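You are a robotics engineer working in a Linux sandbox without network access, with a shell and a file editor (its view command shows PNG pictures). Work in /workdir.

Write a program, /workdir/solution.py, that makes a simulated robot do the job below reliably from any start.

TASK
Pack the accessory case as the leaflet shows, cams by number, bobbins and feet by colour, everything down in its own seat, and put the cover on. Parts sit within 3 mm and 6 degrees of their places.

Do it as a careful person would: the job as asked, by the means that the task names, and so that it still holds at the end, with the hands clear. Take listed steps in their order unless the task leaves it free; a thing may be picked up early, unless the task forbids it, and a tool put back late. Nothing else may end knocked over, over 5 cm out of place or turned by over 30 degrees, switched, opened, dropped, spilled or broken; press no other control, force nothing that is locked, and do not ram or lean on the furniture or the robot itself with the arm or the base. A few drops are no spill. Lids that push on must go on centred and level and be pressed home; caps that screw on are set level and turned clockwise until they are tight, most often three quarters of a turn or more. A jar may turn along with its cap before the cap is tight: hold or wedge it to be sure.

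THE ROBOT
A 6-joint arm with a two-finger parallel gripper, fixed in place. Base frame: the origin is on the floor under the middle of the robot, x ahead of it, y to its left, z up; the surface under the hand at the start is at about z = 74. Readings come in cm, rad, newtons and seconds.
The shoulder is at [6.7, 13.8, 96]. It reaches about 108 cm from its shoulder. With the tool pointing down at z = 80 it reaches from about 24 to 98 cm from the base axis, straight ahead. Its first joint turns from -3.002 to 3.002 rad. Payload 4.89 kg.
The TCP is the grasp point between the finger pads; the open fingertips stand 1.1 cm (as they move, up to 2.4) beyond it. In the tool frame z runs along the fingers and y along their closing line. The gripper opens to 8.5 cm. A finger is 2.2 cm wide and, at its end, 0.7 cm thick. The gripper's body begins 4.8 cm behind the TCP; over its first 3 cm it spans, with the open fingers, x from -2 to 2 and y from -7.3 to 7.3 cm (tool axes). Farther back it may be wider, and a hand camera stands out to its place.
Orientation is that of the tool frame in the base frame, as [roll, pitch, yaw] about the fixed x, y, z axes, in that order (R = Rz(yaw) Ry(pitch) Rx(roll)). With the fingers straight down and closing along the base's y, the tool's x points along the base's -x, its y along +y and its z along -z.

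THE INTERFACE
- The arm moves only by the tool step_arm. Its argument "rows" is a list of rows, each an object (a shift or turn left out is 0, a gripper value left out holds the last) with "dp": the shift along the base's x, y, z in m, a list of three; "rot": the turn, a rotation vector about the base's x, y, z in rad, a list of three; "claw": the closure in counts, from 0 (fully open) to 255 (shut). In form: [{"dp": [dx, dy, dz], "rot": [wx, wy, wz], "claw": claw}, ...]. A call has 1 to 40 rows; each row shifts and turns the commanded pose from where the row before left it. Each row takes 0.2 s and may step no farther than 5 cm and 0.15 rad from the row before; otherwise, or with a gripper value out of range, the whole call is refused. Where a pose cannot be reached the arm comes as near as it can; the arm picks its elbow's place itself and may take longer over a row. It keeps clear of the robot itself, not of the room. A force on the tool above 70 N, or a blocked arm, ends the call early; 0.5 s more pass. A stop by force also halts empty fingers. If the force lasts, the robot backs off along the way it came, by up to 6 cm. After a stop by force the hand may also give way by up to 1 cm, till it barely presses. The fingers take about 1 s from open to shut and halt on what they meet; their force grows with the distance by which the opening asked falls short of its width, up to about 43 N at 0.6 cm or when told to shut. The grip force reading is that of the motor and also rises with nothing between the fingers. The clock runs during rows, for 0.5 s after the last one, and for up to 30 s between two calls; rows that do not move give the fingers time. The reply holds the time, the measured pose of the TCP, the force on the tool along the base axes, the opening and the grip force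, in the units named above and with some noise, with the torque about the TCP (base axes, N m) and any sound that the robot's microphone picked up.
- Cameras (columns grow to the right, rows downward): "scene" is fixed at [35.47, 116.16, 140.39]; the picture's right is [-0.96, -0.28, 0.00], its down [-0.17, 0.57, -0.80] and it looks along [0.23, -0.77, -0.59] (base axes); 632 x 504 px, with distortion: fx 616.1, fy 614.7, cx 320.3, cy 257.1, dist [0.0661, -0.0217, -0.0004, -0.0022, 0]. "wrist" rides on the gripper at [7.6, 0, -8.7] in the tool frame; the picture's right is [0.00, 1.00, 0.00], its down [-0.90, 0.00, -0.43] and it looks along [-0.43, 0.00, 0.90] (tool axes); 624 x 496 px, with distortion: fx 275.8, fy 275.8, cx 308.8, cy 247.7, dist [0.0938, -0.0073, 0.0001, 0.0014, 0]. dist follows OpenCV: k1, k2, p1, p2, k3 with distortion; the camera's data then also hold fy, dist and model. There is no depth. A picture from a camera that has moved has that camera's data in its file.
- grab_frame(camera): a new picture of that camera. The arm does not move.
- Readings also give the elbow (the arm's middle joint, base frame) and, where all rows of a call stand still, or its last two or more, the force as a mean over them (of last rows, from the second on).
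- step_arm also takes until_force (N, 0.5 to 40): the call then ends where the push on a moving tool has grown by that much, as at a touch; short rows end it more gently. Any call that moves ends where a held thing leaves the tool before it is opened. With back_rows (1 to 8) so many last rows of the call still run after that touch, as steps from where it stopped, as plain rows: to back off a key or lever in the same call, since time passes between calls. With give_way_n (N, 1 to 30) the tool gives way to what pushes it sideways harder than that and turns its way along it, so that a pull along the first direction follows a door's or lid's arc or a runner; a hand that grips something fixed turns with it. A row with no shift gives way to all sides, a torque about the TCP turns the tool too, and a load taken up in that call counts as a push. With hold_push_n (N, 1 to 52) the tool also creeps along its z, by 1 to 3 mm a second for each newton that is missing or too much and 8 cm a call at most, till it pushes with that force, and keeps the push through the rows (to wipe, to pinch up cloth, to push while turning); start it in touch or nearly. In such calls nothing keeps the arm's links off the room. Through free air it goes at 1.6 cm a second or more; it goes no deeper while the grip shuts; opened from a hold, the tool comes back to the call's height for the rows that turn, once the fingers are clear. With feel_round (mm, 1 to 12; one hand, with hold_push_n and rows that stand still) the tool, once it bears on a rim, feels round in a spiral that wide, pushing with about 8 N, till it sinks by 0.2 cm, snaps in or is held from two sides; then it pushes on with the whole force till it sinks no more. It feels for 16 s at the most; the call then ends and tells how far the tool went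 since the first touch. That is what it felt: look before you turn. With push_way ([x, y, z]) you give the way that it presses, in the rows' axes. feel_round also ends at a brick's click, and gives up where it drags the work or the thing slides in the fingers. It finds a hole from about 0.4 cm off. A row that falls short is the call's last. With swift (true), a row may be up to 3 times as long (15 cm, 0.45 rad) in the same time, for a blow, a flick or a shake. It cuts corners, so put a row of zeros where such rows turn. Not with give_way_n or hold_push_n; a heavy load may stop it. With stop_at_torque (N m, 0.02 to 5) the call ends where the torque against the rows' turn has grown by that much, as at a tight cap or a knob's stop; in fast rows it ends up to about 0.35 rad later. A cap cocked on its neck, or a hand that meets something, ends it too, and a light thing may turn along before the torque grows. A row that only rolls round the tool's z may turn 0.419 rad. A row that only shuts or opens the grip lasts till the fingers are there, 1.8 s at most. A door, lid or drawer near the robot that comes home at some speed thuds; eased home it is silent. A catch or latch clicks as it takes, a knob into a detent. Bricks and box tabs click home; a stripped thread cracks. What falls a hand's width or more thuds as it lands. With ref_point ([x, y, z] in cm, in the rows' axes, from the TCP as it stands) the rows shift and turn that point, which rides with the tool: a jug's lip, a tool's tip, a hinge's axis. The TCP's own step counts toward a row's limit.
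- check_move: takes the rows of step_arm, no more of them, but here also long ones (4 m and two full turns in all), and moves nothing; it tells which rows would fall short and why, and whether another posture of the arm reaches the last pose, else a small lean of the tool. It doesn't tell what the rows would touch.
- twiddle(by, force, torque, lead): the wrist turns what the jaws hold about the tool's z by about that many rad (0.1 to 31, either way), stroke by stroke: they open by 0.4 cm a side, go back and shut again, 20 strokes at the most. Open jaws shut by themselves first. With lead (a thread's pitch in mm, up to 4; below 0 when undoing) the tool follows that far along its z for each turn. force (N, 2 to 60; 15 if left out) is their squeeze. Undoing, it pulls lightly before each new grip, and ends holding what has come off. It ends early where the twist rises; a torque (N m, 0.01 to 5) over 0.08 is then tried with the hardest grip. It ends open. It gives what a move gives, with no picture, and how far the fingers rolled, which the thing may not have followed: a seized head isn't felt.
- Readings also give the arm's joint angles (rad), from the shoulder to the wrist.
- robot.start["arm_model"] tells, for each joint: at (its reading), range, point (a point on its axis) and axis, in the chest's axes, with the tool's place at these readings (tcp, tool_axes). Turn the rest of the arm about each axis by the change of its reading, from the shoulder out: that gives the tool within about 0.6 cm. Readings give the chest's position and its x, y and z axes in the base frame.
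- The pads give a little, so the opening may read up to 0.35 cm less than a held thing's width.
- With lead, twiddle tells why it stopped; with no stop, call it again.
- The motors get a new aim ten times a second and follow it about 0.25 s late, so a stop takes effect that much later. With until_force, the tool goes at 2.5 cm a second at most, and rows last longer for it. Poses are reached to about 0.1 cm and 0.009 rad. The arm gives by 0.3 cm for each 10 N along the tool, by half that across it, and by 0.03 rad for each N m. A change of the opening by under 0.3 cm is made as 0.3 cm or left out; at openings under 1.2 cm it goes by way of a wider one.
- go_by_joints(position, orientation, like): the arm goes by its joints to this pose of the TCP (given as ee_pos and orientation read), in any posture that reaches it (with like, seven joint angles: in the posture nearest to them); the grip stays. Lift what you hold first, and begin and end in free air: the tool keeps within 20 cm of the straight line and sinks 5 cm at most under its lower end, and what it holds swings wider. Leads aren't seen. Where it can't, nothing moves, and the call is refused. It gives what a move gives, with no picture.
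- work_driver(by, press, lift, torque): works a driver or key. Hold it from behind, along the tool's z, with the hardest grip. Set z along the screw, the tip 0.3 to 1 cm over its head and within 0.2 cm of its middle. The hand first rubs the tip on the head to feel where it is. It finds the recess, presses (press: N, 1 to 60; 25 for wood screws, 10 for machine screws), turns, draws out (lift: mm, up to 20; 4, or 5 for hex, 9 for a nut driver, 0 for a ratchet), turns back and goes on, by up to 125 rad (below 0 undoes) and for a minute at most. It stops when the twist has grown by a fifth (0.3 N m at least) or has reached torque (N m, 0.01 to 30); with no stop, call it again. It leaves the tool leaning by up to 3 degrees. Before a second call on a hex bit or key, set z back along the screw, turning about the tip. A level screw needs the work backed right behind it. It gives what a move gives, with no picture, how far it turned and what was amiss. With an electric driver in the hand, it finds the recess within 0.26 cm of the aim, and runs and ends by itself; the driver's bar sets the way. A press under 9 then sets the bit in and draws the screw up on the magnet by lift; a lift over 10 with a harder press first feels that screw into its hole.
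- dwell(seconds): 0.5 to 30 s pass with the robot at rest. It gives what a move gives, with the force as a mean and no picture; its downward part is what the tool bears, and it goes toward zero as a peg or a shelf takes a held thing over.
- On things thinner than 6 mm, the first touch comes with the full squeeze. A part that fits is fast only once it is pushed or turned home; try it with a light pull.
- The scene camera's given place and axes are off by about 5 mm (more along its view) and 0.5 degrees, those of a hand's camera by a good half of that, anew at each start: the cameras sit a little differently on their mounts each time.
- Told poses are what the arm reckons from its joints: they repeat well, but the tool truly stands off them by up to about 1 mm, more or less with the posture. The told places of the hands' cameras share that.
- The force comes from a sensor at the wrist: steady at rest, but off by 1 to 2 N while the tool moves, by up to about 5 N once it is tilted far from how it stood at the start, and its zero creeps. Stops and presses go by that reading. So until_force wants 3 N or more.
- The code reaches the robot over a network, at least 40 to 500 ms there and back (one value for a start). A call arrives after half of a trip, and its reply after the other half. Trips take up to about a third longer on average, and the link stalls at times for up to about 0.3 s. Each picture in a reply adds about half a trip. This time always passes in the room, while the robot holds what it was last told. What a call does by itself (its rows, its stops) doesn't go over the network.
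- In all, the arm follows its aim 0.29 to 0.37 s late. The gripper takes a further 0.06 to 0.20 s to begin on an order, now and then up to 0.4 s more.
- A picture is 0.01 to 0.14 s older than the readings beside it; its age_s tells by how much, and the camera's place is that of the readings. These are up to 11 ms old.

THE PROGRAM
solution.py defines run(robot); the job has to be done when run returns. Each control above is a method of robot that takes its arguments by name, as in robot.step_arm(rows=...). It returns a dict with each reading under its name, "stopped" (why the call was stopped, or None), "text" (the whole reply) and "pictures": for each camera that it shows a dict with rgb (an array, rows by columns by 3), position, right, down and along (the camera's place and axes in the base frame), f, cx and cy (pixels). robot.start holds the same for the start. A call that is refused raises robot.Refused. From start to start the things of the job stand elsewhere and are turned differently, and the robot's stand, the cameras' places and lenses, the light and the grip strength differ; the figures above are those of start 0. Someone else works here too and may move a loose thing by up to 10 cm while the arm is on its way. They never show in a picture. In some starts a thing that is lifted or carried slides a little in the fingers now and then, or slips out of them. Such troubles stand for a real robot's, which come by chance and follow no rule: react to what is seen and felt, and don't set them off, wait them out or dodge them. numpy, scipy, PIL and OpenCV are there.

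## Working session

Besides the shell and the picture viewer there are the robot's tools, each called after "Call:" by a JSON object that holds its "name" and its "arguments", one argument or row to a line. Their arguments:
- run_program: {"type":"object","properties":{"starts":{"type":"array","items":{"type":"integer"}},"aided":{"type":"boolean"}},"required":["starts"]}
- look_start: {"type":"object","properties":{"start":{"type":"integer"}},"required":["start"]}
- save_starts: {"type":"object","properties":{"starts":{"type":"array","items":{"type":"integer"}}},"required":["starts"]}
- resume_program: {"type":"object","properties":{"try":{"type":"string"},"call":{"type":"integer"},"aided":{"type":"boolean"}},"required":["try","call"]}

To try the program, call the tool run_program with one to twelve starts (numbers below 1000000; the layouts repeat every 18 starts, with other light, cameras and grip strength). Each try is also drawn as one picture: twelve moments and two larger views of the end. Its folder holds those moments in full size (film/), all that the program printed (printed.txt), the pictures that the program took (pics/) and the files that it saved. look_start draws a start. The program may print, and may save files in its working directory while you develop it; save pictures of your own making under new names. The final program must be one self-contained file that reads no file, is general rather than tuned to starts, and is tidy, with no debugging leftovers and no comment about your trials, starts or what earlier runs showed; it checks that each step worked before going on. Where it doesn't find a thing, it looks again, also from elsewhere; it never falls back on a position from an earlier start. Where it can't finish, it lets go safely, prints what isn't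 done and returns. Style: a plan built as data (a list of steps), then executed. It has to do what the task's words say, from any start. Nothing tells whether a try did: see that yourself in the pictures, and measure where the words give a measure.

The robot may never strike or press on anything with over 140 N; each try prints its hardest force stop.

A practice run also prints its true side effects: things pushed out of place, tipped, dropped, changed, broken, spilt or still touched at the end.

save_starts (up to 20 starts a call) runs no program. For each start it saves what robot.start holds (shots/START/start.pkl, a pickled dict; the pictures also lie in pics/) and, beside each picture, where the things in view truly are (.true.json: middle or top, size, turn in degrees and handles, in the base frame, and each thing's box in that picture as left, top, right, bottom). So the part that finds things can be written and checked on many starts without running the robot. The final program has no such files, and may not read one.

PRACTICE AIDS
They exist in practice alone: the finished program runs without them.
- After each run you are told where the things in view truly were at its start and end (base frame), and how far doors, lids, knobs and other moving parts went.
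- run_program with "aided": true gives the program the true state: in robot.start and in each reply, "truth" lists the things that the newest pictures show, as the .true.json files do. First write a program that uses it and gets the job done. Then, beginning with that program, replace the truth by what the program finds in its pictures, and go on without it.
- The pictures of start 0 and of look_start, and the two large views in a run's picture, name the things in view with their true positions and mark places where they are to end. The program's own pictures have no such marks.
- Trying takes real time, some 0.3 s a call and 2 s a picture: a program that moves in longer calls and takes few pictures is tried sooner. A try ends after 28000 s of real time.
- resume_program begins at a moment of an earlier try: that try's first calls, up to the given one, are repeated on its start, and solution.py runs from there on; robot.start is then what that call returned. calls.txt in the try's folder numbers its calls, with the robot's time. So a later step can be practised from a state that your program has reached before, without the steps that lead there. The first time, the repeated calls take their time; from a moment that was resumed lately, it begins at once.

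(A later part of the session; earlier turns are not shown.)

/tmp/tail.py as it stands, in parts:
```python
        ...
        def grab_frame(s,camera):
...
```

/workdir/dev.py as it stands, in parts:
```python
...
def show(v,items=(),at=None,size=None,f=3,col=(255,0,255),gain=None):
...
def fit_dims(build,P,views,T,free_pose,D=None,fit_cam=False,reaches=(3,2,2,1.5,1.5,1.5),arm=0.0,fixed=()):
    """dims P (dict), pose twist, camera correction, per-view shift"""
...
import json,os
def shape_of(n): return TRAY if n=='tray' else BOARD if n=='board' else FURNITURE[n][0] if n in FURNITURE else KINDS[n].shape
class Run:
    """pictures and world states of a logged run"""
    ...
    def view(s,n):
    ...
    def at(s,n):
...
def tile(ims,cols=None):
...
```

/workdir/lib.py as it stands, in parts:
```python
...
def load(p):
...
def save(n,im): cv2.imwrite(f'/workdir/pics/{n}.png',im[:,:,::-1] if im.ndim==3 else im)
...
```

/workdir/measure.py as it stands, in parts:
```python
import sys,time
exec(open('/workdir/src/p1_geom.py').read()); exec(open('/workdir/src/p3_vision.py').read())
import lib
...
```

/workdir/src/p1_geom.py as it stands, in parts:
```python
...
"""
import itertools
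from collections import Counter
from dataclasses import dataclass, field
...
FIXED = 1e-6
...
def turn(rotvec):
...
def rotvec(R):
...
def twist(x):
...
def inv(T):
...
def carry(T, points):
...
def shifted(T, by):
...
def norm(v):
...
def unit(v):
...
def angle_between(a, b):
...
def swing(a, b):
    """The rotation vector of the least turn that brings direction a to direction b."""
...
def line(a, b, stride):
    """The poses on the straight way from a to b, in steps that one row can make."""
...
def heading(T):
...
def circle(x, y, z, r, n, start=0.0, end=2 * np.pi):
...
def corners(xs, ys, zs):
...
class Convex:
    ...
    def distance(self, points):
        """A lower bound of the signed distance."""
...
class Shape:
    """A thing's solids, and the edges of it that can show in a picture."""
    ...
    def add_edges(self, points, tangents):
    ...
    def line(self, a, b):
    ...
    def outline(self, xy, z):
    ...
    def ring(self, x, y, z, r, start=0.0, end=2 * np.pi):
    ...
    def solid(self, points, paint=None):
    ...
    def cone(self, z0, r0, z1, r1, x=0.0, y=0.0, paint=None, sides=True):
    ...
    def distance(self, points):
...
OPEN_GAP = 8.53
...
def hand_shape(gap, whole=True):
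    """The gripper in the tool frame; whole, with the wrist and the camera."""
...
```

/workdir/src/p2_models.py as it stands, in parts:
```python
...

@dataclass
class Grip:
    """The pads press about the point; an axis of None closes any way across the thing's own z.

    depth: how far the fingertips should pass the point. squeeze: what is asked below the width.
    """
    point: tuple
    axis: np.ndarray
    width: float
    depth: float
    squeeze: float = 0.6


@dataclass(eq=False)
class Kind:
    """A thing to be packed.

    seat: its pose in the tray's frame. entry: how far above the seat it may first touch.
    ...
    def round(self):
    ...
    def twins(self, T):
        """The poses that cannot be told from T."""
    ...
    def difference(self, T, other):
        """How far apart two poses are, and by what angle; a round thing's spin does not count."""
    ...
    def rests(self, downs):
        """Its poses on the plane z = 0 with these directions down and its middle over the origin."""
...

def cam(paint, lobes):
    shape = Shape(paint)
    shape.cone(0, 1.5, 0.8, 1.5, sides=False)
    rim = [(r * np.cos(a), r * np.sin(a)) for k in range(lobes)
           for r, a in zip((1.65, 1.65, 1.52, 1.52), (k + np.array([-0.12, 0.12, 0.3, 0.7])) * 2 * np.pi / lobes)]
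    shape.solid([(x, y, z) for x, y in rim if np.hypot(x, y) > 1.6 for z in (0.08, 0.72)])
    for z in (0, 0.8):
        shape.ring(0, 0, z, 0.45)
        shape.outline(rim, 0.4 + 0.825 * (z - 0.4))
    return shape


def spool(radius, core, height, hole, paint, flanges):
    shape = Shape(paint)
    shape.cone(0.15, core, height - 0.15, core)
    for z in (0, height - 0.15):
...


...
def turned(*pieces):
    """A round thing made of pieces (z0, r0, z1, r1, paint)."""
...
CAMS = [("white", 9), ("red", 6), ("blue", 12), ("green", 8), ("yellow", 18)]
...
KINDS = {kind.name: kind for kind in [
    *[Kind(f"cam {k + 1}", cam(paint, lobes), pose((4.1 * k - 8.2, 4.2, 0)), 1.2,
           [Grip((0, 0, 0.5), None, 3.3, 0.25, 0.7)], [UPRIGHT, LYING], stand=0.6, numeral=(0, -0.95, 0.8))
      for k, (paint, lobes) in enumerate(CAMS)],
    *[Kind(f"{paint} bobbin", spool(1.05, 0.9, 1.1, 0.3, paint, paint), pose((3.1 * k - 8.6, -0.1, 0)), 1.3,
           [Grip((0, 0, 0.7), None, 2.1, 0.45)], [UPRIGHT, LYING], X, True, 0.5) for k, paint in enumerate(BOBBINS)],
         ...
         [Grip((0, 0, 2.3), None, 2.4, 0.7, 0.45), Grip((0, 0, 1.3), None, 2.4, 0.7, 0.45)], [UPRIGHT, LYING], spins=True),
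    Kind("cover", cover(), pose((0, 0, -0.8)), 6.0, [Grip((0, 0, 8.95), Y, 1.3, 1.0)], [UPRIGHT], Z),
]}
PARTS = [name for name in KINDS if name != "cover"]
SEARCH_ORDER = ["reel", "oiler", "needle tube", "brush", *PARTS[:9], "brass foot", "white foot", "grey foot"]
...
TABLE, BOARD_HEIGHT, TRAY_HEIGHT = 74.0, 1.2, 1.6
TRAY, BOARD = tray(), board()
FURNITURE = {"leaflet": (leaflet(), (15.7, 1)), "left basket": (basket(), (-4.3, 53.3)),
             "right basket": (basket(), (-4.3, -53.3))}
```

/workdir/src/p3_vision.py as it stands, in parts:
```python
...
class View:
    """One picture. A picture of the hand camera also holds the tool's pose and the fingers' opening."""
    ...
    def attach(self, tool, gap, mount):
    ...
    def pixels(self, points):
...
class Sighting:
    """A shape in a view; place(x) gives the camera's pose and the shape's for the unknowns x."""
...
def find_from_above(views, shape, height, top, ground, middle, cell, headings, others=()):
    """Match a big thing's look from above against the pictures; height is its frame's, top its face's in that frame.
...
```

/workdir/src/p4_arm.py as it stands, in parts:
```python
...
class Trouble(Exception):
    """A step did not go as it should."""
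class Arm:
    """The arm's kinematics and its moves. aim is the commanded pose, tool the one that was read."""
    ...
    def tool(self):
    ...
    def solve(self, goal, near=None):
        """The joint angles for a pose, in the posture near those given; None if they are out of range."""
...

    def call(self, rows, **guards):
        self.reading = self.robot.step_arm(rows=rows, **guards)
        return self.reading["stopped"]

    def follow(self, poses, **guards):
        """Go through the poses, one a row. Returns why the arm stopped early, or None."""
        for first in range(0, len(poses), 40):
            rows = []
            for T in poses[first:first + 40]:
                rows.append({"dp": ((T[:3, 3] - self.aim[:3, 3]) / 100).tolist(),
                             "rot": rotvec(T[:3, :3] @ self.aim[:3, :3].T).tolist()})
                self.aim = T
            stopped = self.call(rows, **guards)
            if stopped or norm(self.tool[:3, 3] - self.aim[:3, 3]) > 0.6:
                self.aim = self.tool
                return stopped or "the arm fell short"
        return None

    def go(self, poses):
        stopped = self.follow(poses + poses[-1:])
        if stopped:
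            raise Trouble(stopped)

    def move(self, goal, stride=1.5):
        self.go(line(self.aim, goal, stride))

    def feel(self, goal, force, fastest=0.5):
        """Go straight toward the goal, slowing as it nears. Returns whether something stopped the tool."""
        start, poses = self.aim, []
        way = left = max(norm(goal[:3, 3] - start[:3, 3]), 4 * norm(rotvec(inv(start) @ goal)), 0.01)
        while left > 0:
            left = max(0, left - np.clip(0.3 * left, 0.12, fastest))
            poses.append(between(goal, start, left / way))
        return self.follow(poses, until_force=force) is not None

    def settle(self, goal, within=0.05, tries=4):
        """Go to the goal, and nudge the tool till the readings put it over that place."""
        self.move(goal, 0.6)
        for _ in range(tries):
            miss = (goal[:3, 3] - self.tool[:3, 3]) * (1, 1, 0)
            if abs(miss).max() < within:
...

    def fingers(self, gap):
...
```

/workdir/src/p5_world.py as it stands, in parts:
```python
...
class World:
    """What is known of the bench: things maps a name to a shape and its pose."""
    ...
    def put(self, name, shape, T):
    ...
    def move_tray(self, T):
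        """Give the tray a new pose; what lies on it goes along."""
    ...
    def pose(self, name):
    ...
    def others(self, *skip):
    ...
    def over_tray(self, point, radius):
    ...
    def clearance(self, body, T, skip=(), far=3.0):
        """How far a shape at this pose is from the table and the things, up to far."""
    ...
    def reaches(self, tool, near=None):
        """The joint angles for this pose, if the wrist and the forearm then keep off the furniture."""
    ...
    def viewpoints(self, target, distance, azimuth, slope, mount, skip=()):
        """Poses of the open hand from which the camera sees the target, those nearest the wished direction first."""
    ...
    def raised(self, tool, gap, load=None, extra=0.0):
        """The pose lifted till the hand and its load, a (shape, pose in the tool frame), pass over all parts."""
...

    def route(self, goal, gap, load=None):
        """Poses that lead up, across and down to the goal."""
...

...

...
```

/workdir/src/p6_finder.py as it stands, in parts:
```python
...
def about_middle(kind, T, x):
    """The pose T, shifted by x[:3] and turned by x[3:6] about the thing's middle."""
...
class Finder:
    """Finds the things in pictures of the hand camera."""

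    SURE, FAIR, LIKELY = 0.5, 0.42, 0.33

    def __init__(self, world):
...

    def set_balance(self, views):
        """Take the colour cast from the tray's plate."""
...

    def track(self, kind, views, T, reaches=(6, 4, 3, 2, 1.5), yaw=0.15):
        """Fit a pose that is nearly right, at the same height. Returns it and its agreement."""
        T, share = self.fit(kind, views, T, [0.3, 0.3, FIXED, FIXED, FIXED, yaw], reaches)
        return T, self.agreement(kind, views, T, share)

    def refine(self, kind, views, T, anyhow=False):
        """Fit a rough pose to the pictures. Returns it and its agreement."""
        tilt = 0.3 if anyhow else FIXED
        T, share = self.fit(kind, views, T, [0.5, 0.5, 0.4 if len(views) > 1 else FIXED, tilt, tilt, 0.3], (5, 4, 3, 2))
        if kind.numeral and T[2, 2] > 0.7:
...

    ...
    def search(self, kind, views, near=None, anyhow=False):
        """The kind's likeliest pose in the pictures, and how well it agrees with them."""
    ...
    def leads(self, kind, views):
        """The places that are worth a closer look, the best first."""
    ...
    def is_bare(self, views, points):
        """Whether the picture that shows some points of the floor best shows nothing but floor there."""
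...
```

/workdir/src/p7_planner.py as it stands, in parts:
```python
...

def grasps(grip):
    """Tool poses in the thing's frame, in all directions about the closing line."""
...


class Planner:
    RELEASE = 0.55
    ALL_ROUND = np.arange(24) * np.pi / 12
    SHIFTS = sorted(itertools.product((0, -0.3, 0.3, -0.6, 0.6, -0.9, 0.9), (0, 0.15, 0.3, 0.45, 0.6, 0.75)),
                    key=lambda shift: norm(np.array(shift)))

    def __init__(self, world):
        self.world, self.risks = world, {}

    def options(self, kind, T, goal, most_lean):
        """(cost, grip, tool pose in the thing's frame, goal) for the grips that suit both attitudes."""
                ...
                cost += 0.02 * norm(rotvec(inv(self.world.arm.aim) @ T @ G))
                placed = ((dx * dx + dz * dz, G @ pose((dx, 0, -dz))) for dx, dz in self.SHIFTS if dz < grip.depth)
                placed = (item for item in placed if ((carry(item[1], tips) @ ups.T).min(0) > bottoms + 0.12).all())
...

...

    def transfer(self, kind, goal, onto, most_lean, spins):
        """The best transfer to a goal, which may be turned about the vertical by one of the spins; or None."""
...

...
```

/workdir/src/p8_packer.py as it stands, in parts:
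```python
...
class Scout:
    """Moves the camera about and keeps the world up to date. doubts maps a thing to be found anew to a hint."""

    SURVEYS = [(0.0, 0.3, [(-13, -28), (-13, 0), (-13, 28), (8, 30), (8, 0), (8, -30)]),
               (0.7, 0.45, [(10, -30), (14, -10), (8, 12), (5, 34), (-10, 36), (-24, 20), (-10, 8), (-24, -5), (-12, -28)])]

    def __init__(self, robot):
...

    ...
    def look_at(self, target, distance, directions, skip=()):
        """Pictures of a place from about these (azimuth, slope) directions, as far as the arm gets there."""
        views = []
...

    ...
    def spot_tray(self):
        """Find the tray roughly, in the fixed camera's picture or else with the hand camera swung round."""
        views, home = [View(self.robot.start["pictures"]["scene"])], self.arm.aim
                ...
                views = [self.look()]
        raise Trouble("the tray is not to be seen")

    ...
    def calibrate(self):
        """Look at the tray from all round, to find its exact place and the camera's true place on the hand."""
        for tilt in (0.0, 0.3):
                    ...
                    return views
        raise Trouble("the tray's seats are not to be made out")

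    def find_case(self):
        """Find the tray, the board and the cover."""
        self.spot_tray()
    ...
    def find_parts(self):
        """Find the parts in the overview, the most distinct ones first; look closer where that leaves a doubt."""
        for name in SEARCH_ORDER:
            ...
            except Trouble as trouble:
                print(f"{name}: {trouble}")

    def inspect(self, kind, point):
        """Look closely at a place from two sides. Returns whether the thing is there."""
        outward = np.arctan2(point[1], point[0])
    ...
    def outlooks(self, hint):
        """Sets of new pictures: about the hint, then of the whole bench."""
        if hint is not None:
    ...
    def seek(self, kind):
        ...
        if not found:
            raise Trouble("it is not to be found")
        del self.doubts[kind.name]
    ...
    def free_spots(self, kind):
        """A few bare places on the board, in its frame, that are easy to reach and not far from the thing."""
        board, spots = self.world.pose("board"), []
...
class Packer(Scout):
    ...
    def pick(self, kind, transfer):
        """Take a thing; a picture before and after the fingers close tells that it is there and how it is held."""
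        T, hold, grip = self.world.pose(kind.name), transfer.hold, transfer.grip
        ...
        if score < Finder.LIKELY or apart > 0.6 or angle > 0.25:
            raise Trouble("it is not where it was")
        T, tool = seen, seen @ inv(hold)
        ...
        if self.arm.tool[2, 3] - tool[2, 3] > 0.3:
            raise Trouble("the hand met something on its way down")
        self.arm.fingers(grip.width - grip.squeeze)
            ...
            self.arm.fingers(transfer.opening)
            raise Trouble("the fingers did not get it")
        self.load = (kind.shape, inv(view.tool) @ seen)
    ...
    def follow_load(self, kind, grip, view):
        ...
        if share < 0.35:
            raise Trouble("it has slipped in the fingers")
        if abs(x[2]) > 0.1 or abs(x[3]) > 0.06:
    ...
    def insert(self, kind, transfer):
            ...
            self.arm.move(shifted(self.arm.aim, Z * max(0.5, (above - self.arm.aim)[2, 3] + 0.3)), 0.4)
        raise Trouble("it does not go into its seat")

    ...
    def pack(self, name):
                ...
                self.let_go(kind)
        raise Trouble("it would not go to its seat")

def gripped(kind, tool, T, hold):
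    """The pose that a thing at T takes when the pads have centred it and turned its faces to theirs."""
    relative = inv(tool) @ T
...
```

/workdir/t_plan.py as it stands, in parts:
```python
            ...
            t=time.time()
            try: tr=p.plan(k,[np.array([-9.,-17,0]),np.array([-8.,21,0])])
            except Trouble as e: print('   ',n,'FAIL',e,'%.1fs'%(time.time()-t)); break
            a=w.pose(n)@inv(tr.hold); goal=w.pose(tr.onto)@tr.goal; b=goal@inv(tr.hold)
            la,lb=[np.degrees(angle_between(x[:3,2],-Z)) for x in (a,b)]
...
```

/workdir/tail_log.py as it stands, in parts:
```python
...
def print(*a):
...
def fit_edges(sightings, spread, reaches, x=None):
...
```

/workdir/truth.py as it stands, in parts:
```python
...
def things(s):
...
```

View /workdir/pics/a.png

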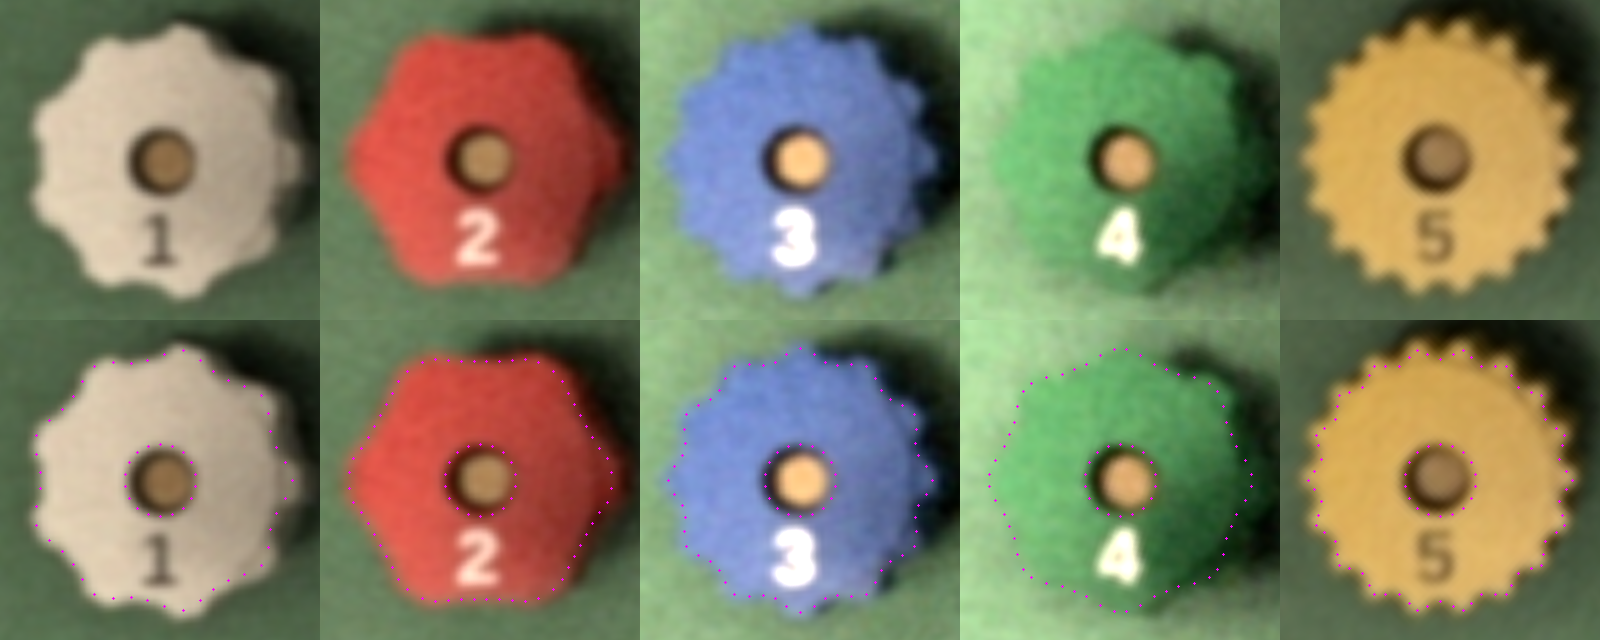

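```bash
cd /workdir && cat > /tmp/a.py <<'EOF'
exec(open('/workdir/dev.py').read())
r=Run('012')
def camshape(P,lobes):
    s=Shape('white',.1); s.cone(0,P['R'],.8,P['R'],sides=False)
    s.ring(0,0,.8,P['h']); s.step=.1
    n=6
    for k in range(lobes):
        a=2*np.pi*k/lobes; c=np.array([np.cos(a),np.sin(a),0]); t=np.array([-np.sin(a),np.cos(a),0])
        u=(np.arange(n)+.5)/n*2-1
        p=np.outer(P['tip']-P['bend']*u**2,c)+np.outer(u*P['w'],t)+Z*P['z']
        tg=unit(np.outer(-2*P['bend']*u,c)+P['w']*t)
        s.add_edges(p,tg)
        b=a+np.pi/lobes; half=np.pi/lobes-P0w/1.5
        if half>.02:
            q=circle(0,0,.8,P['R'],3,b-half,b+half); s.add_edges(q,unit(np.cross(Z,q*(1,1,0))))
    return s
sets={'cam 1':[4,6,25,42,52,61],'cam 2':[4,6,25,45,61,71,80],'cam 3':[6,25,45,64],'cam 4':[6,25,45,64,83,87,89,92],'cam 5':[25,112,116,118,121,130,134,136]}
sets={'cam 1':[25,45,64],'cam 2':[25,45],'cam 3':[25,45,64],'cam 4':[25,64,83,87,89,92],'cam 5':[25,112,116,118,121,130,134,136]}
for (name,ns),(p,lobes) in zip(sets.items(),CAMS):
    ns=[n for n in ns if name in r.log[n]['things'] and r.log[n]['things'][name][2,3]<76.3]
    vs=[r.view(n) for n in ns]; T=r.log[25]['things'][name]; T=pose(T[:3,3],turn(-Z*np.pi/2))
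    P0w={9:.3,6:.35,12:.22,8:.3,18:.15}[lobes]
    P=dict(R=1.5,h=.45,tip=1.68,bend=.15,w=P0w,z=.5)
    P,T2,_,_=fit_dims(lambda P:camshape(P,lobes),P,vs,T,[1,1,0,0,0,0],fixed=('w',))
    print(name,ns,P,(T2-T)[:3,3])
EOF
python /tmp/a.py
cat > /tmp/b.py <<'EOF'
exec(open('/workdir/dev.py').read())
r=Run('012')
ims=[]
for n,name in ((32,'cam 1'),(52,'cam 2'),(71,'cam 3'),(99,'cam 4'),(116,'cam 5'),(87,'cam 4'),(52,'cam 1'),(71,'cam 2')):
    v,w,f,e=r.at(n); k=KINDS[name]; T=w.pose(name) if name in w.things else v.tool@e['load']
    ims.append(show(v,[],carry(T,k.shape.middle),400,4.5 if name not in w.things else 7))
lib.save('a',tile(ims,4))
EOF
python /tmp/b.py
```

```text
n 107 med 0.075 share 0.927
cam 1 [25] {'R': 1.536, 'h': 0.426, 'tip': 1.714, 'bend': 0.135, 'w': 0.3, 'z': 0.745} [-0.   -0.03  0.  ]
n 82 med 0.107 share 0.863
cam 2 [25, 45] {'R': 1.548, 'h': 0.456, 'tip': 1.705, 'bend': 0.095, 'w': 0.35, 'z': 0.764} [-0.   -0.04  0.  ]
n 270 med 0.184 share 0.866
cam 3 [25, 45, 64] {'R': 1.541, 'h': 0.438, 'tip': 1.709, 'bend': 0.121, 'w': 0.22, 'z': 0.765} [ 0.02 -0.02  0.  ]
n 495 med 0.31 share 0.656
cam 4 [25, 64, 83, 87, 89, 92] {'R': 1.491, 'h': 0.439, 'tip': 1.705, 'bend': 0.112, 'w': 0.3, 'z': 0.717} [-0.01 -0.03  0.  ]
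n 1512 med 0.225 share 0.891
cam 5 [25, 112, 116, 118, 121, 130, 134, 136] {'R': 1.582, 'h': 0.43, 'tip': 1.704, 'bend': 0.079, 'w': 0.15, 'z': 0.703} [ 0.03 -0.   -0.  ]
```

View /workdir/pics/a.png

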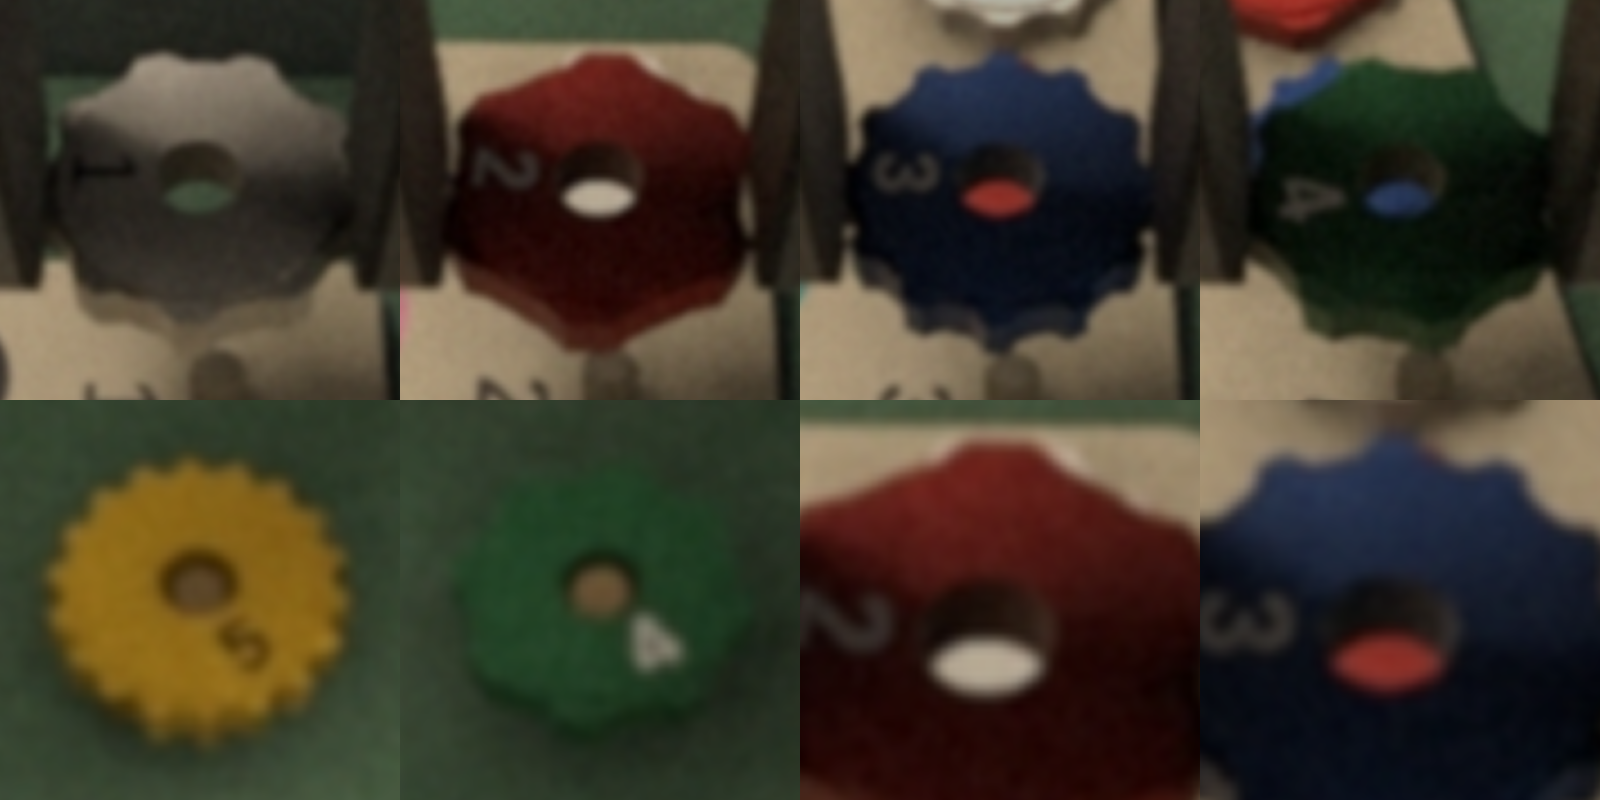

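```bash
cd /workdir && cat > /tmp/a.py <<'EOF'
exec(open('/workdir/dev.py').read())
r=Run('012')
def camshape(P,lobes,paint='white'):
    s=Shape(paint,.1); s.cone(0,1.5,.8,1.5,sides=False)
    rim=[(q*np.cos(a),q*np.sin(a)) for k in range(lobes) for q,a in zip((P['tip'],P['tip'],P['R'],P['R']),(k+np.array([-P['a'],P['a'],P['b'],1-P['b']]))*2*np.pi/lobes)]
    s.solid([(x,y,z) for x,y in rim if np.hypot(x,y)<1.62 for z in (0.05,.75)])
    for k in range(lobes):
        s.solid([(*rim[(4*k+j)%len(rim)],z) for j in (-1,0,1,2) for z in (.8-P['z'],P['z'])])
    s.ring(0,0,.8,P['h'])
    for z in (P['z'],.8-P['z']):
        for a,b in zip(rim,rim[1:]+rim[:1]):
            a,b=np.array((*a,z)),np.array((*b,z)); n=2 if lobes<10 else 1
            s.add_edges(a+np.outer((np.arange(n)+.5)/n,b-a),np.tile(unit(b-a),(n,1)))
    return s
sets={'cam 1':[25,29],'cam 2':[25,45,49],'cam 3':[25,45,64,68],'cam 4':[25,64,83,87,89,92,96],'cam 5':[25,112,116,118,121,130,134,136]}
for (name,ns),(p,lobes) in zip(sets.items(),CAMS):
    vs=[r.view(n) for n in ns]; T=r.log[25]['things'][name]; T=pose(T[:3,3],turn(-Z*np.pi/2))
    P=dict(R=1.53,h=.45,tip=1.70,a=.12,b=.3,z=.75)
    P,T2,_,sh=fit_dims(lambda P:camshape(P,lobes),P,vs,T,[1,1,0,0,0,0],arm=.05)
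    print(name,ns,P,(T2-T)[:3,3],sh[-1])
    for S in (KINDS[name].shape,camshape(P,lobes),camshape(dict(R=1.53,h=.44,tip=1.70,a=.12,b=.3,z=.75),lobes)):
        out=[]
        for v in vs:
            T3=T2@pose(R=turn(Z*.05))
            x,s,n=fit_edges([Sighting(v,S,lambda x:(v.camera,T3@twist(x)))],[.3,.3,FIXED,FIXED,FIXED,.15],(4,3,2,1.5))
            out.append('%.1f(%.2f)'%(np.degrees(heading(T3@twist(x)))+90,s))
        print('   ',*out)
EOF
python /tmp/a.py
```

```text
n 239 med 0.148 share 0.812
cam 1 [25, 29] {'R': 1.55, 'h': 0.428, 'tip': 1.716, 'a': 0.126, 'b': 0.334, 'z': 0.716} [-0.03 -0.01 -0.  ] [ 0.03 -0.01 -0.  ]
    3.3(0.67) -2.3(0.64)
    0.2(0.82) 0.3(0.81)
    0.3(0.80) 0.2(0.78)
n 176 med 0.196 share 0.772
cam 2 [25, 45, 49] {'R': 1.54, 'h': 0.439, 'tip': 1.714, 'a': 0.128, 'b': 0.341, 'z': 0.709} [-0.06  0.    0.  ] [ 0.04 -0.01 -0.  ]
    2.9(0.00) 3.8(0.68) -1.9(0.64)
    2.9(0.00) -0.1(0.76) -0.4(0.79)
    2.9(0.00) 0.1(0.75) -0.8(0.78)
n 265 med 0.22 share 0.757
cam 3 [25, 45, 64, 68] {'R': 1.546, 'h': 0.431, 'tip': 1.712, 'a': 0.142, 'b': 0.317, 'z': 0.705} [ 0.   -0.01 -0.  ] [0.01 0.01 0.02]
    2.4(0.60) 2.9(0.00) 0.4(0.64) 0.4(0.64)
    0.2(0.80) 2.9(0.00) -0.0(0.73) 0.2(0.73)
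    0.6(0.77) 2.9(0.00) -0.2(0.73) 0.0(0.69)
n 664 med 0.301 share 0.696
cam 4 [25, 64, 83, 87, 89, 92, 96] {'R': 1.54, 'h': 0.436, 'tip': 1.708, 'a': 0.121, 'b': 0.343, 'z': 0.691} [-0.02 -0.02  0.  ] [ 0.04 -0.01 -0.01]
    1.0(0.68) 2.9(0.00) 0.8(0.56) -0.2(0.61) 3.1(0.63) 1.8(0.56) -0.4(0.72)
    0.4(0.83) 2.9(0.00) 0.2(0.60) 1.2(0.65) 0.4(0.66) 0.4(0.67) 0.2(0.76)
    0.8(0.74) 2.9(0.00) 0.4(0.59) 0.8(0.64) 0.4(0.61) 0.3(0.65) -0.6(0.75)
n 969 med 0.154 share 0.825
cam 5 [25, 112, 116, 118, 121, 130, 134, 136] {'R': 1.58, 'h': 0.429, 'tip': 1.706, 'a': 0.155, 'b': 0.33, 'z': 0.701} [ 0.02  0.   -0.  ] [ 0. -0. -0.]
    2.6(0.72) 2.5(0.66) 1.7(0.71) 2.3(0.71) 2.5(0.65) 2.4(0.66) -0.1(0.67) 2.6(0.69)
    0.1(0.88) 0.1(0.83) 0.3(0.82) -0.0(0.82) 0.1(0.81) 0.1(0.84) 0.3(0.80) 0.1(0.80)
    0.3(0.80) 0.5(0.78) 0.1(0.79) 0.2(0.78) 0.3(0.80) -0.0(0.81) 0.4(0.74) 0.5(0.76)
```

```bash
cd /workdir && python - <<'EOF'
s=open('src/p2_models.py').read()
old=s[s.index("def cam(paint, lobes):"):s.index("def spool(")]
new='''def cam(paint, lobes):
    shape = Shape(paint, 0.13)
    shape.cone(0, 1.5, 0.8, 1.5, sides=False)
    tooth = [(1.71, -0.13), (1.71, 0.13), (1.545, 0.335), (1.545, 0.665)]
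    rim = [(r, (k + share) * 2 * np.pi / lobes) for k in range(lobes) for r, share in tooth]
    shape.solid([(1.65 * np.cos(a), 1.65 * np.sin(a), z) for r, a in rim if r > 1.6 for z in (0.1, 0.7)])
    for face, z in ((0, 0.095), (0.8, 0.705)):
        shape.ring(0, 0, face, 0.435)
        shape.outline([(r * np.cos(a), r * np.sin(a)) for r, a in rim], z)
    return shape


'''
s=s.replace(old,new)
open('src/p2_models.py','w').write(s)
EOF
cat > /tmp/a.py <<'EOF'
exec(open('/workdir/dev.py').read())
import types
r=Run('012')
v,w,f,e=r.at(470)
w.arm=Arm(types.SimpleNamespace(start=pickle.load(open('shots/5/start.pkl','rb'))))
B=w.pose('board')
for n in ('cover','left basket','brass foot','brush','tray'): print(n,carry(inv(B),w.pose(n)[:3,3]),np.degrees(heading(inv(B)@w.pose(n))),w.pose(n)[2,2])
ims=[]
for n in (468,470,6,8):
    v=r.view(n); ims.append(show(v,[w.things['cover'],w.things['left basket'],w.things['brass foot']],f=1.25))
    if n>100:
      for q in carry(w.pose('left basket'),w.things['left basket'][0].vertices):
        p=v.pixels(q)*1.25; cv2.circle(ims[-1],(int(ims[-1].shape[1]-p[0]),int(ims[-1].shape[0]-p[1])),3,(0,255,255),-1)
lib.save('a',tile(ims,2))
k=KINDS['brass foot']; p=Planner(w); T=w.pose(k.name)
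out=[]
for g in k.grips:
  for G in grasps(g):
    t=T@G
    if t[2,2]<-.4: out.append((w.clearance(hand_shape(g.width+.65),t,(k.name,)),np.degrees(angle_between(t[:3,2],-Z)),g.axis,w.reaches(t) is not None,w.arm.solve(t) is not None))
for o in sorted(out,key=lambda o:-o[0])[:14]: print(o)
EOF
python /tmp/a.py
```

```text
cover [ 1.62 26.49  0.  ] 89.82868895874331 1.0
left basket [-4.3 53.3 -1.2] -5.010140287410899e-17 1.0
brass foot [-7.88 37.22  0.  ] 72.0662963258314 1.0
brush [-12.44  20.08   0.  ] 25.179880160747416 1.0
tray [-5.37 -0.04  1.6 ] -89.8371059286129 0.9999999999999999
(0.16537094350020604, np.float64(14.999999993455368), array([1., 0., 0.]), False, False)
(0.16537094350020604, np.float64(14.999999993455368), array([1., 0., 0.]), False, False)
(-0.03623820369733499, np.float64(29.99999999783593), array([0., 1., 0.]), True, True)
(-0.03623820369734121, np.float64(29.99999999783589), array([0., 1., 0.]), True, True)
(-0.08723225470618606, np.float64(0.00011459665254114654), array([1., 0., 0.]), False, False)
(-0.08723225470618606, np.float64(0.00011459665254114654), array([1., 0., 0.]), False, False)
(-0.2045155015314517, np.float64(14.99999999806516), array([0., 1., 0.]), True, True)
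(-0.2045155015314517, np.float64(14.999999998065112), array([0., 1., 0.]), True, True)
(-0.20980908679921706, np.float64(44.99999999775202), array([0., 1., 0.]), False, True)
(-0.20980908679921706, np.float64(44.999999997752006), array([0., 1., 0.]), False, True)
(-0.3313114985458405, np.float64(59.99999999770357), array([0., 1., 0.]), False, True)
(-0.36568202803132843, np.float64(15.000000007400065), array([1., 0., 0.]), False, False)
(-0.36568202803132843, np.float64(15.000000007400017), array([1., 0., 0.]), False, False)
(-0.4233204060698399, np.float64(15.000000002790271), array([0., 1., 0.]), False, False)
```

View /workdir/pics/a.png

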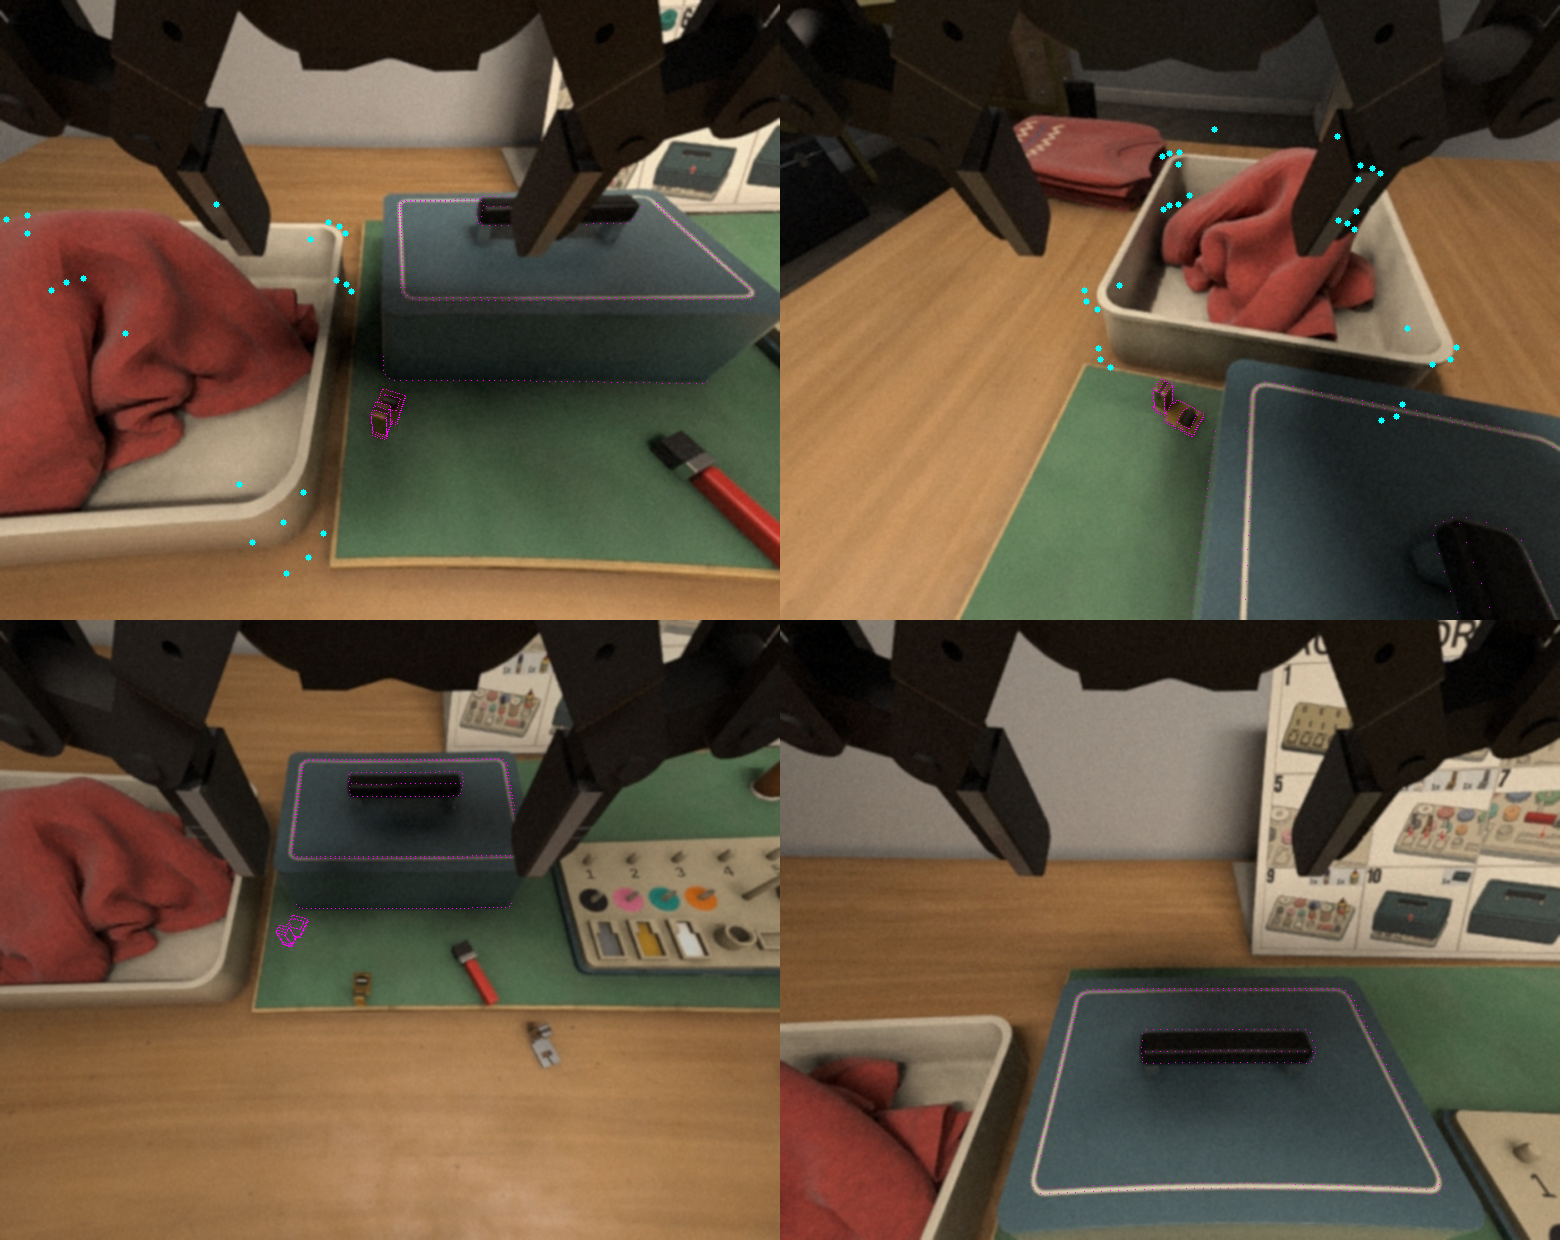

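```bash
cd /workdir && cp -r src src_old1 && python - <<'EOF'
import re
def sub(path, old, new):
    s=open(path).read(); assert s.count(old)==1,(path,old[:60],s.count(old)); open(path,'w').write(s.replace(old,new))
def block(path, a, b, new):
    s=open(path).read(); i=s.index(a); j=s.index(b,i) if b else len(s); open(path,'w').write(s[:i]+new+s[j:])

# ---- arm
block('src/p4_arm.py','    def call(self','    def move(self','''    def call(self, rows, **guards):
        try:
            self.reading = self.robot.step_arm(rows=rows, **guards)
        except self.robot.Refused as refusal:
            self.aim = self.tool
            raise Trouble(f"a move was refused: {refusal}")
        return self.reading["stopped"]

    def follow(self, poses, **guards):
        """Go through the poses, one a row. Returns why the arm stopped early, or None."""
        for first in range(0, len(poses), 40):
            rows = []
            for T in poses[first:first + 40]:
                rows.append({"dp": ((T[:3, 3] - self.aim[:3, 3]) / 100).tolist(),
                             "rot": rotvec(T[:3, :3] @ self.aim[:3, :3].T).tolist()})
                self.aim = T
            stopped = self.call(rows, **guards)
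            if stopped:
                self.aim = self.tool
                return stopped
        return None

    def off_aim(self):
        return max(norm(self.tool[:3, 3] - self.aim[:3, 3]), 14 * norm(rotvec(inv(self.tool) @ self.aim)))

    def go(self, poses):
        """Go through the poses and come to rest at the last one."""
        goal = poses[-1]
        for _ in range(2):
            stopped = self.follow(poses + [goal])
            if not stopped and self.off_aim() > 0.22:
                stopped = self.follow([goal])
            if stopped:
                raise Trouble(stopped)
            missed = self.off_aim()
            if missed <= 0.22:
                return
            self.aim = self.tool
            if missed > 3:
                break
            poses = line(self.aim, goal, 1.5)
        if missed > 0.5:
            raise Trouble("the arm fell short")

''')
sub('src/p4_arm.py','def settle(self, goal, within=0.05, tries=4):','def settle(self, goal, within=0.05, tries=3):')

# ---- models
sub('src/p2_models.py','squeeze: float = 0.6','squeeze: float = 1.0')
sub('src/p2_models.py','3.3, 0.25, 0.7)','3.3, 0.25)')
sub('src/p2_models.py','pose((0, 0, -0.8)), 6.0,','pose((0, 0, -0.8)), 0.8,')
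sub('src/p2_models.py','TRAY, BOARD = tray(), board()','TRAY, BOARD, STAND = tray(), board(), turned((-0.5, 0.9, 0, 0.9, "wood"), (0, 0.35, 0.7, 0.35, "wood"))')

# ---- world
sub('src/p5_world.py','''    def route(self, goal, gap, load=None):''','''    def hover(self, tool, gap, load=None):
        """The pose lifted till nothing stands between the fingers or near the load."""
        tool = self.raised(tool, gap, load)
        bodies = [(hand_shape(0), np.eye(4))] + ([load] if load else [])
        for _ in range(12):
            if all(self.clearance(shape, tool @ hold, (), 0.8) >= 0.8 for shape, hold in bodies):
                break
            tool = shifted(tool, Z * 0.7)
        return tool

    def route(self, goal, gap, load=None):''')

# ---- finder
block('src/p6_finder.py','    def track(self','    def refine(self','''    def track(self, kind, views, T, reaches=(6, 4, 3, 2, 1.5), yaw=0.15):
        """Fit a pose that is nearly right, at the same height. Returns it and the share of its edges that show."""
        return self.fit(kind, views, T, [0.3, 0.3, FIXED, FIXED, FIXED, yaw], reaches)

    def gauge(self, kind, views, T):
        """As track, but the height and the tilt are measured too."""
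        return self.fit(kind, views, T, [0.3, 0.3, 0.3, 0.2, 0.2, 0.15], (4, 3, 3, 2, 1.5))

''')
sub('src/p6_finder.py','SURE, FAIR, LIKELY = 0.5, 0.42, 0.33','SURE, FAIR, LIKELY = 0.5, 0.42, 0.33\n    SEEN = 0.4')

# ---- planner
block('src/p7_planner.py','@dataclass\nclass Transfer','def grasps','''@dataclass
class Transfer:
    """One grip that takes a thing to a goal.

    approach: the tool's pose in the thing's frame before the fingers close, and opening their gap then.
    hold: the thing's pose in the tool frame once they have closed.
    goal: its pose at the end, in the frame of the thing named by onto.
    """
    grip: Grip
    approach: np.ndarray
    opening: float
    hold: np.ndarray
    goal: np.ndarray
    onto: str


''')
sub('src/p7_planner.py','''class Planner:
''','''class Planner:
    """Chooses transfers. failed maps a thing's name to the approaches that did not work."""

''')
sub('src/p7_planner.py','''self.world, self.risks = world, {}''','''self.world, self.risks, self.failed = world, {}, defaultdict(list)''')
sub('src/p1_geom.py','import Counter','import Counter, defaultdict')
sub('src/p7_planner.py','''                placed = ((dx''','''                cost += sum(0.4 * np.exp(-(norm(rotvec(inv(G) @ old)) / 0.4) ** 2) for old in self.failed[kind.name])
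                placed = ((dx''')
block('src/p7_planner.py','    def transfer(self',None,'''    def approach(self, T, grip, G, skews):
        """The risk, the approach and the opening that suit a grasp best; the pads undo a skew as they close."""
        best, point = (np.inf, None, None), carry(T, grip.point)
        for skew, room in itertools.product(skews, (1.4, 1.0, 0.65)):
            if best[0] > abs(skew) + 0.05:
                tool = pose(point, turn(Z * skew)) @ shifted(T @ G, -point)
                gap = min(OPEN_GAP, grip.width + room)
                best = min(best, (abs(skew) + self.risk(tool, gap), inv(T) @ tool, gap), key=lambda item: item[0])
        return best

    def transfer(self, kind, skews, goal, onto, most_lean, spins):
        """The best transfer to a goal, which may be turned about the vertical by one of the spins; or None."""
        T, base = self.world.pose(kind.name), self.world.pose(onto)
        best, least = None, np.inf
        for cost, grip, G, end in sorted(self.options(kind, T, base @ goal, most_lean), key=lambda item: item[0]):
            if cost >= least:
                break
            hold = inv(G)
            if hand_shape(grip.width + 0.3).distance(carry(hold, kind.shape.skin)).min() < 0.08:
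                continue
            risk, approach, opening = self.approach(T, grip, G, skews)
            ends = [about_middle(kind, end, np.r_[0, 0, 0, Z * spin]) for spin in spins]
            for end in sorted(ends, key=lambda end: norm(rotvec(inv(T) @ end))):
                total = cost + risk + 0.02 * norm(rotvec(inv(T) @ end))
                if total >= least:
                    break
                total += self.risk(end @ G, grip.width + self.RELEASE, (kind.shape, hold), (kind.name,))
                if total < least:
                    best, least = Transfer(grip, approach, opening, hold, inv(base) @ end, onto), total - 0.03
        return best

    def goals(self, kind, spots):
        """Where a thing can go: to its seat or else, to be taken anew, to a better rest at one of the free spots."""
        yield kind.seat, "tray", 0.6, self.ALL_ROUND if kind.spins else [0]
        T, board = self.world.pose(kind.name), self.world.pose("board")
        nearly = turn(unit(swing(-Z, -T[2, :3])) * kind.rocks * (abs(T[2, 2]) < 0.5)) @ -Z
        for rest, spot in itertools.product(kind.rests([nearly] + kind.downs[1:]), spots):
            goal, spins = shifted(rest, spot), self.ALL_ROUND
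            if rest[2, 2] < 0.5:
                # A thing that still lies is easiest to stand up with its top toward the robot.
                outward = board[:3, :3].T @ carry(board, spot)
                towards = np.arctan2(-outward[1], -outward[0]) - np.arctan2(rest[1, 2], rest[0, 2])
                goal, spins = about_middle(kind, goal, np.r_[0, 0, 0, Z * towards]), (0, -0.26, 0.26)
            apart, angle = kind.difference(T, board @ goal)
            if apart > 4 or angle > 0.4:
                yield goal, "board", 1.15, spins

    def plan(self, kind, goals):
        """A transfer to the first of the goals that one can be found for."""
        self.risks = {}
        for skews, goal in itertools.product([(0,), (0.26, -0.26, 0.52, -0.52, 0.78, -0.78)], goals):
            found = self.transfer(kind, skews, *goal)
            if found:
                return found
        raise Trouble("no grip fits")
''')
EOF
rm src/p8_packer.py
cat > src/p8_scout.py <<'EOF'


# ------------------------------------------------------------------------------ looking and finding

class Scout:
    """Moves the camera about and keeps the world up to date.

    doubts maps each thing that has to be found anew to the place where it may be, or to None.
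    load is the (shape, pose in the tool frame) of what the fingers hold.
    """

    SURVEYS = [(0.0, 0.3, [(-13, -28), (-13, 0), (-13, 28), (8, 30), (8, 0), (8, -30)]),
               (0.7, 0.45, [(10, -30), (14, -10), (8, 12), (5, 34), (-10, 36), (-24, 20), (-10, 8), (-24, -5),
                            (-12, -28)])]

    def __init__(self, robot):
        self.robot, self.arm = robot, Arm(robot)
        self.world = World(self.arm)
        self.finder = Finder(self.world)
        self.told_mount = self.mount = inv(self.arm.tool) @ View(robot.start["pictures"]["wrist"]).camera
        self.overview, self.doubts, self.load = [], dict.fromkeys(KINDS), None

    def look(self):
        view = View(self.robot.grab_frame(camera="wrist")["pictures"]["wrist"])
        view.attach(view.camera @ inv(self.told_mount), self.arm.gap, self.mount)
        return view

    def travel(self, goal):
        self.arm.go(self.world.route(goal, self.arm.gap, self.load))

    def screens(self, view, *skip):
        """All that can hide a thing in a picture."""
        held = [] if self.load is None else [(self.load[0], view.tool @ self.load[1])]
        return self.world.others("board", *skip) + held

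    def look_at(self, target, distance, directions, skip=()):
        """Pictures of a place from about these (azimuth, slope) directions, as far as the arm gets there."""
        views = []
        for azimuth, slope in directions:
            for tool in itertools.islice(self.world.viewpoints(target, distance, azimuth, slope, self.mount, skip), 12):
                if all(norm((tool @ self.mount - view.camera)[:3, 3]) > 0.3 * distance for view in views):
                    try:
                        self.travel(tool)
                    except Trouble:
                        continue
                    if self.arm.gap < OPEN_GAP - 0.5:
                        self.arm.fingers(OPEN_GAP)
                    views.append(self.look())
                    break
        return views

    def look_at_tray(self, distance, directions):
        tray = self.world.pose("tray")
        return self.look_at(tray[:3, 3], distance, [(heading(tray) + aside, slope) for aside, slope in directions], KINDS)

    def survey(self, azimuth, slope, spots):
        board = self.world.pose("board")
        return [view for spot in spots
                for view in self.look_at(carry(board, (*spot, 0)), 32, [(heading(board) + azimuth, slope)], ["cover"])]

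    def furnish(self, board):
        self.world.put("board", BOARD, board)
        for name, (shape, at) in FURNITURE.items():
            self.world.put(name, shape, board @ pose((*at, -BOARD_HEIGHT)))

    def spot_tray(self):
        """Find the tray roughly, in the fixed camera's picture or else with the hand camera swung round."""
        views, home = [View(self.robot.start["pictures"]["scene"])], self.arm.aim
        for swing_by in (0.0, 0.5, 1.0, -0.5, None):
            score, tray = find_from_above(views, TRAY, TABLE + BOARD_HEIGHT + TRAY_HEIGHT, 0, "mat", home[:3, 3], 0.5,
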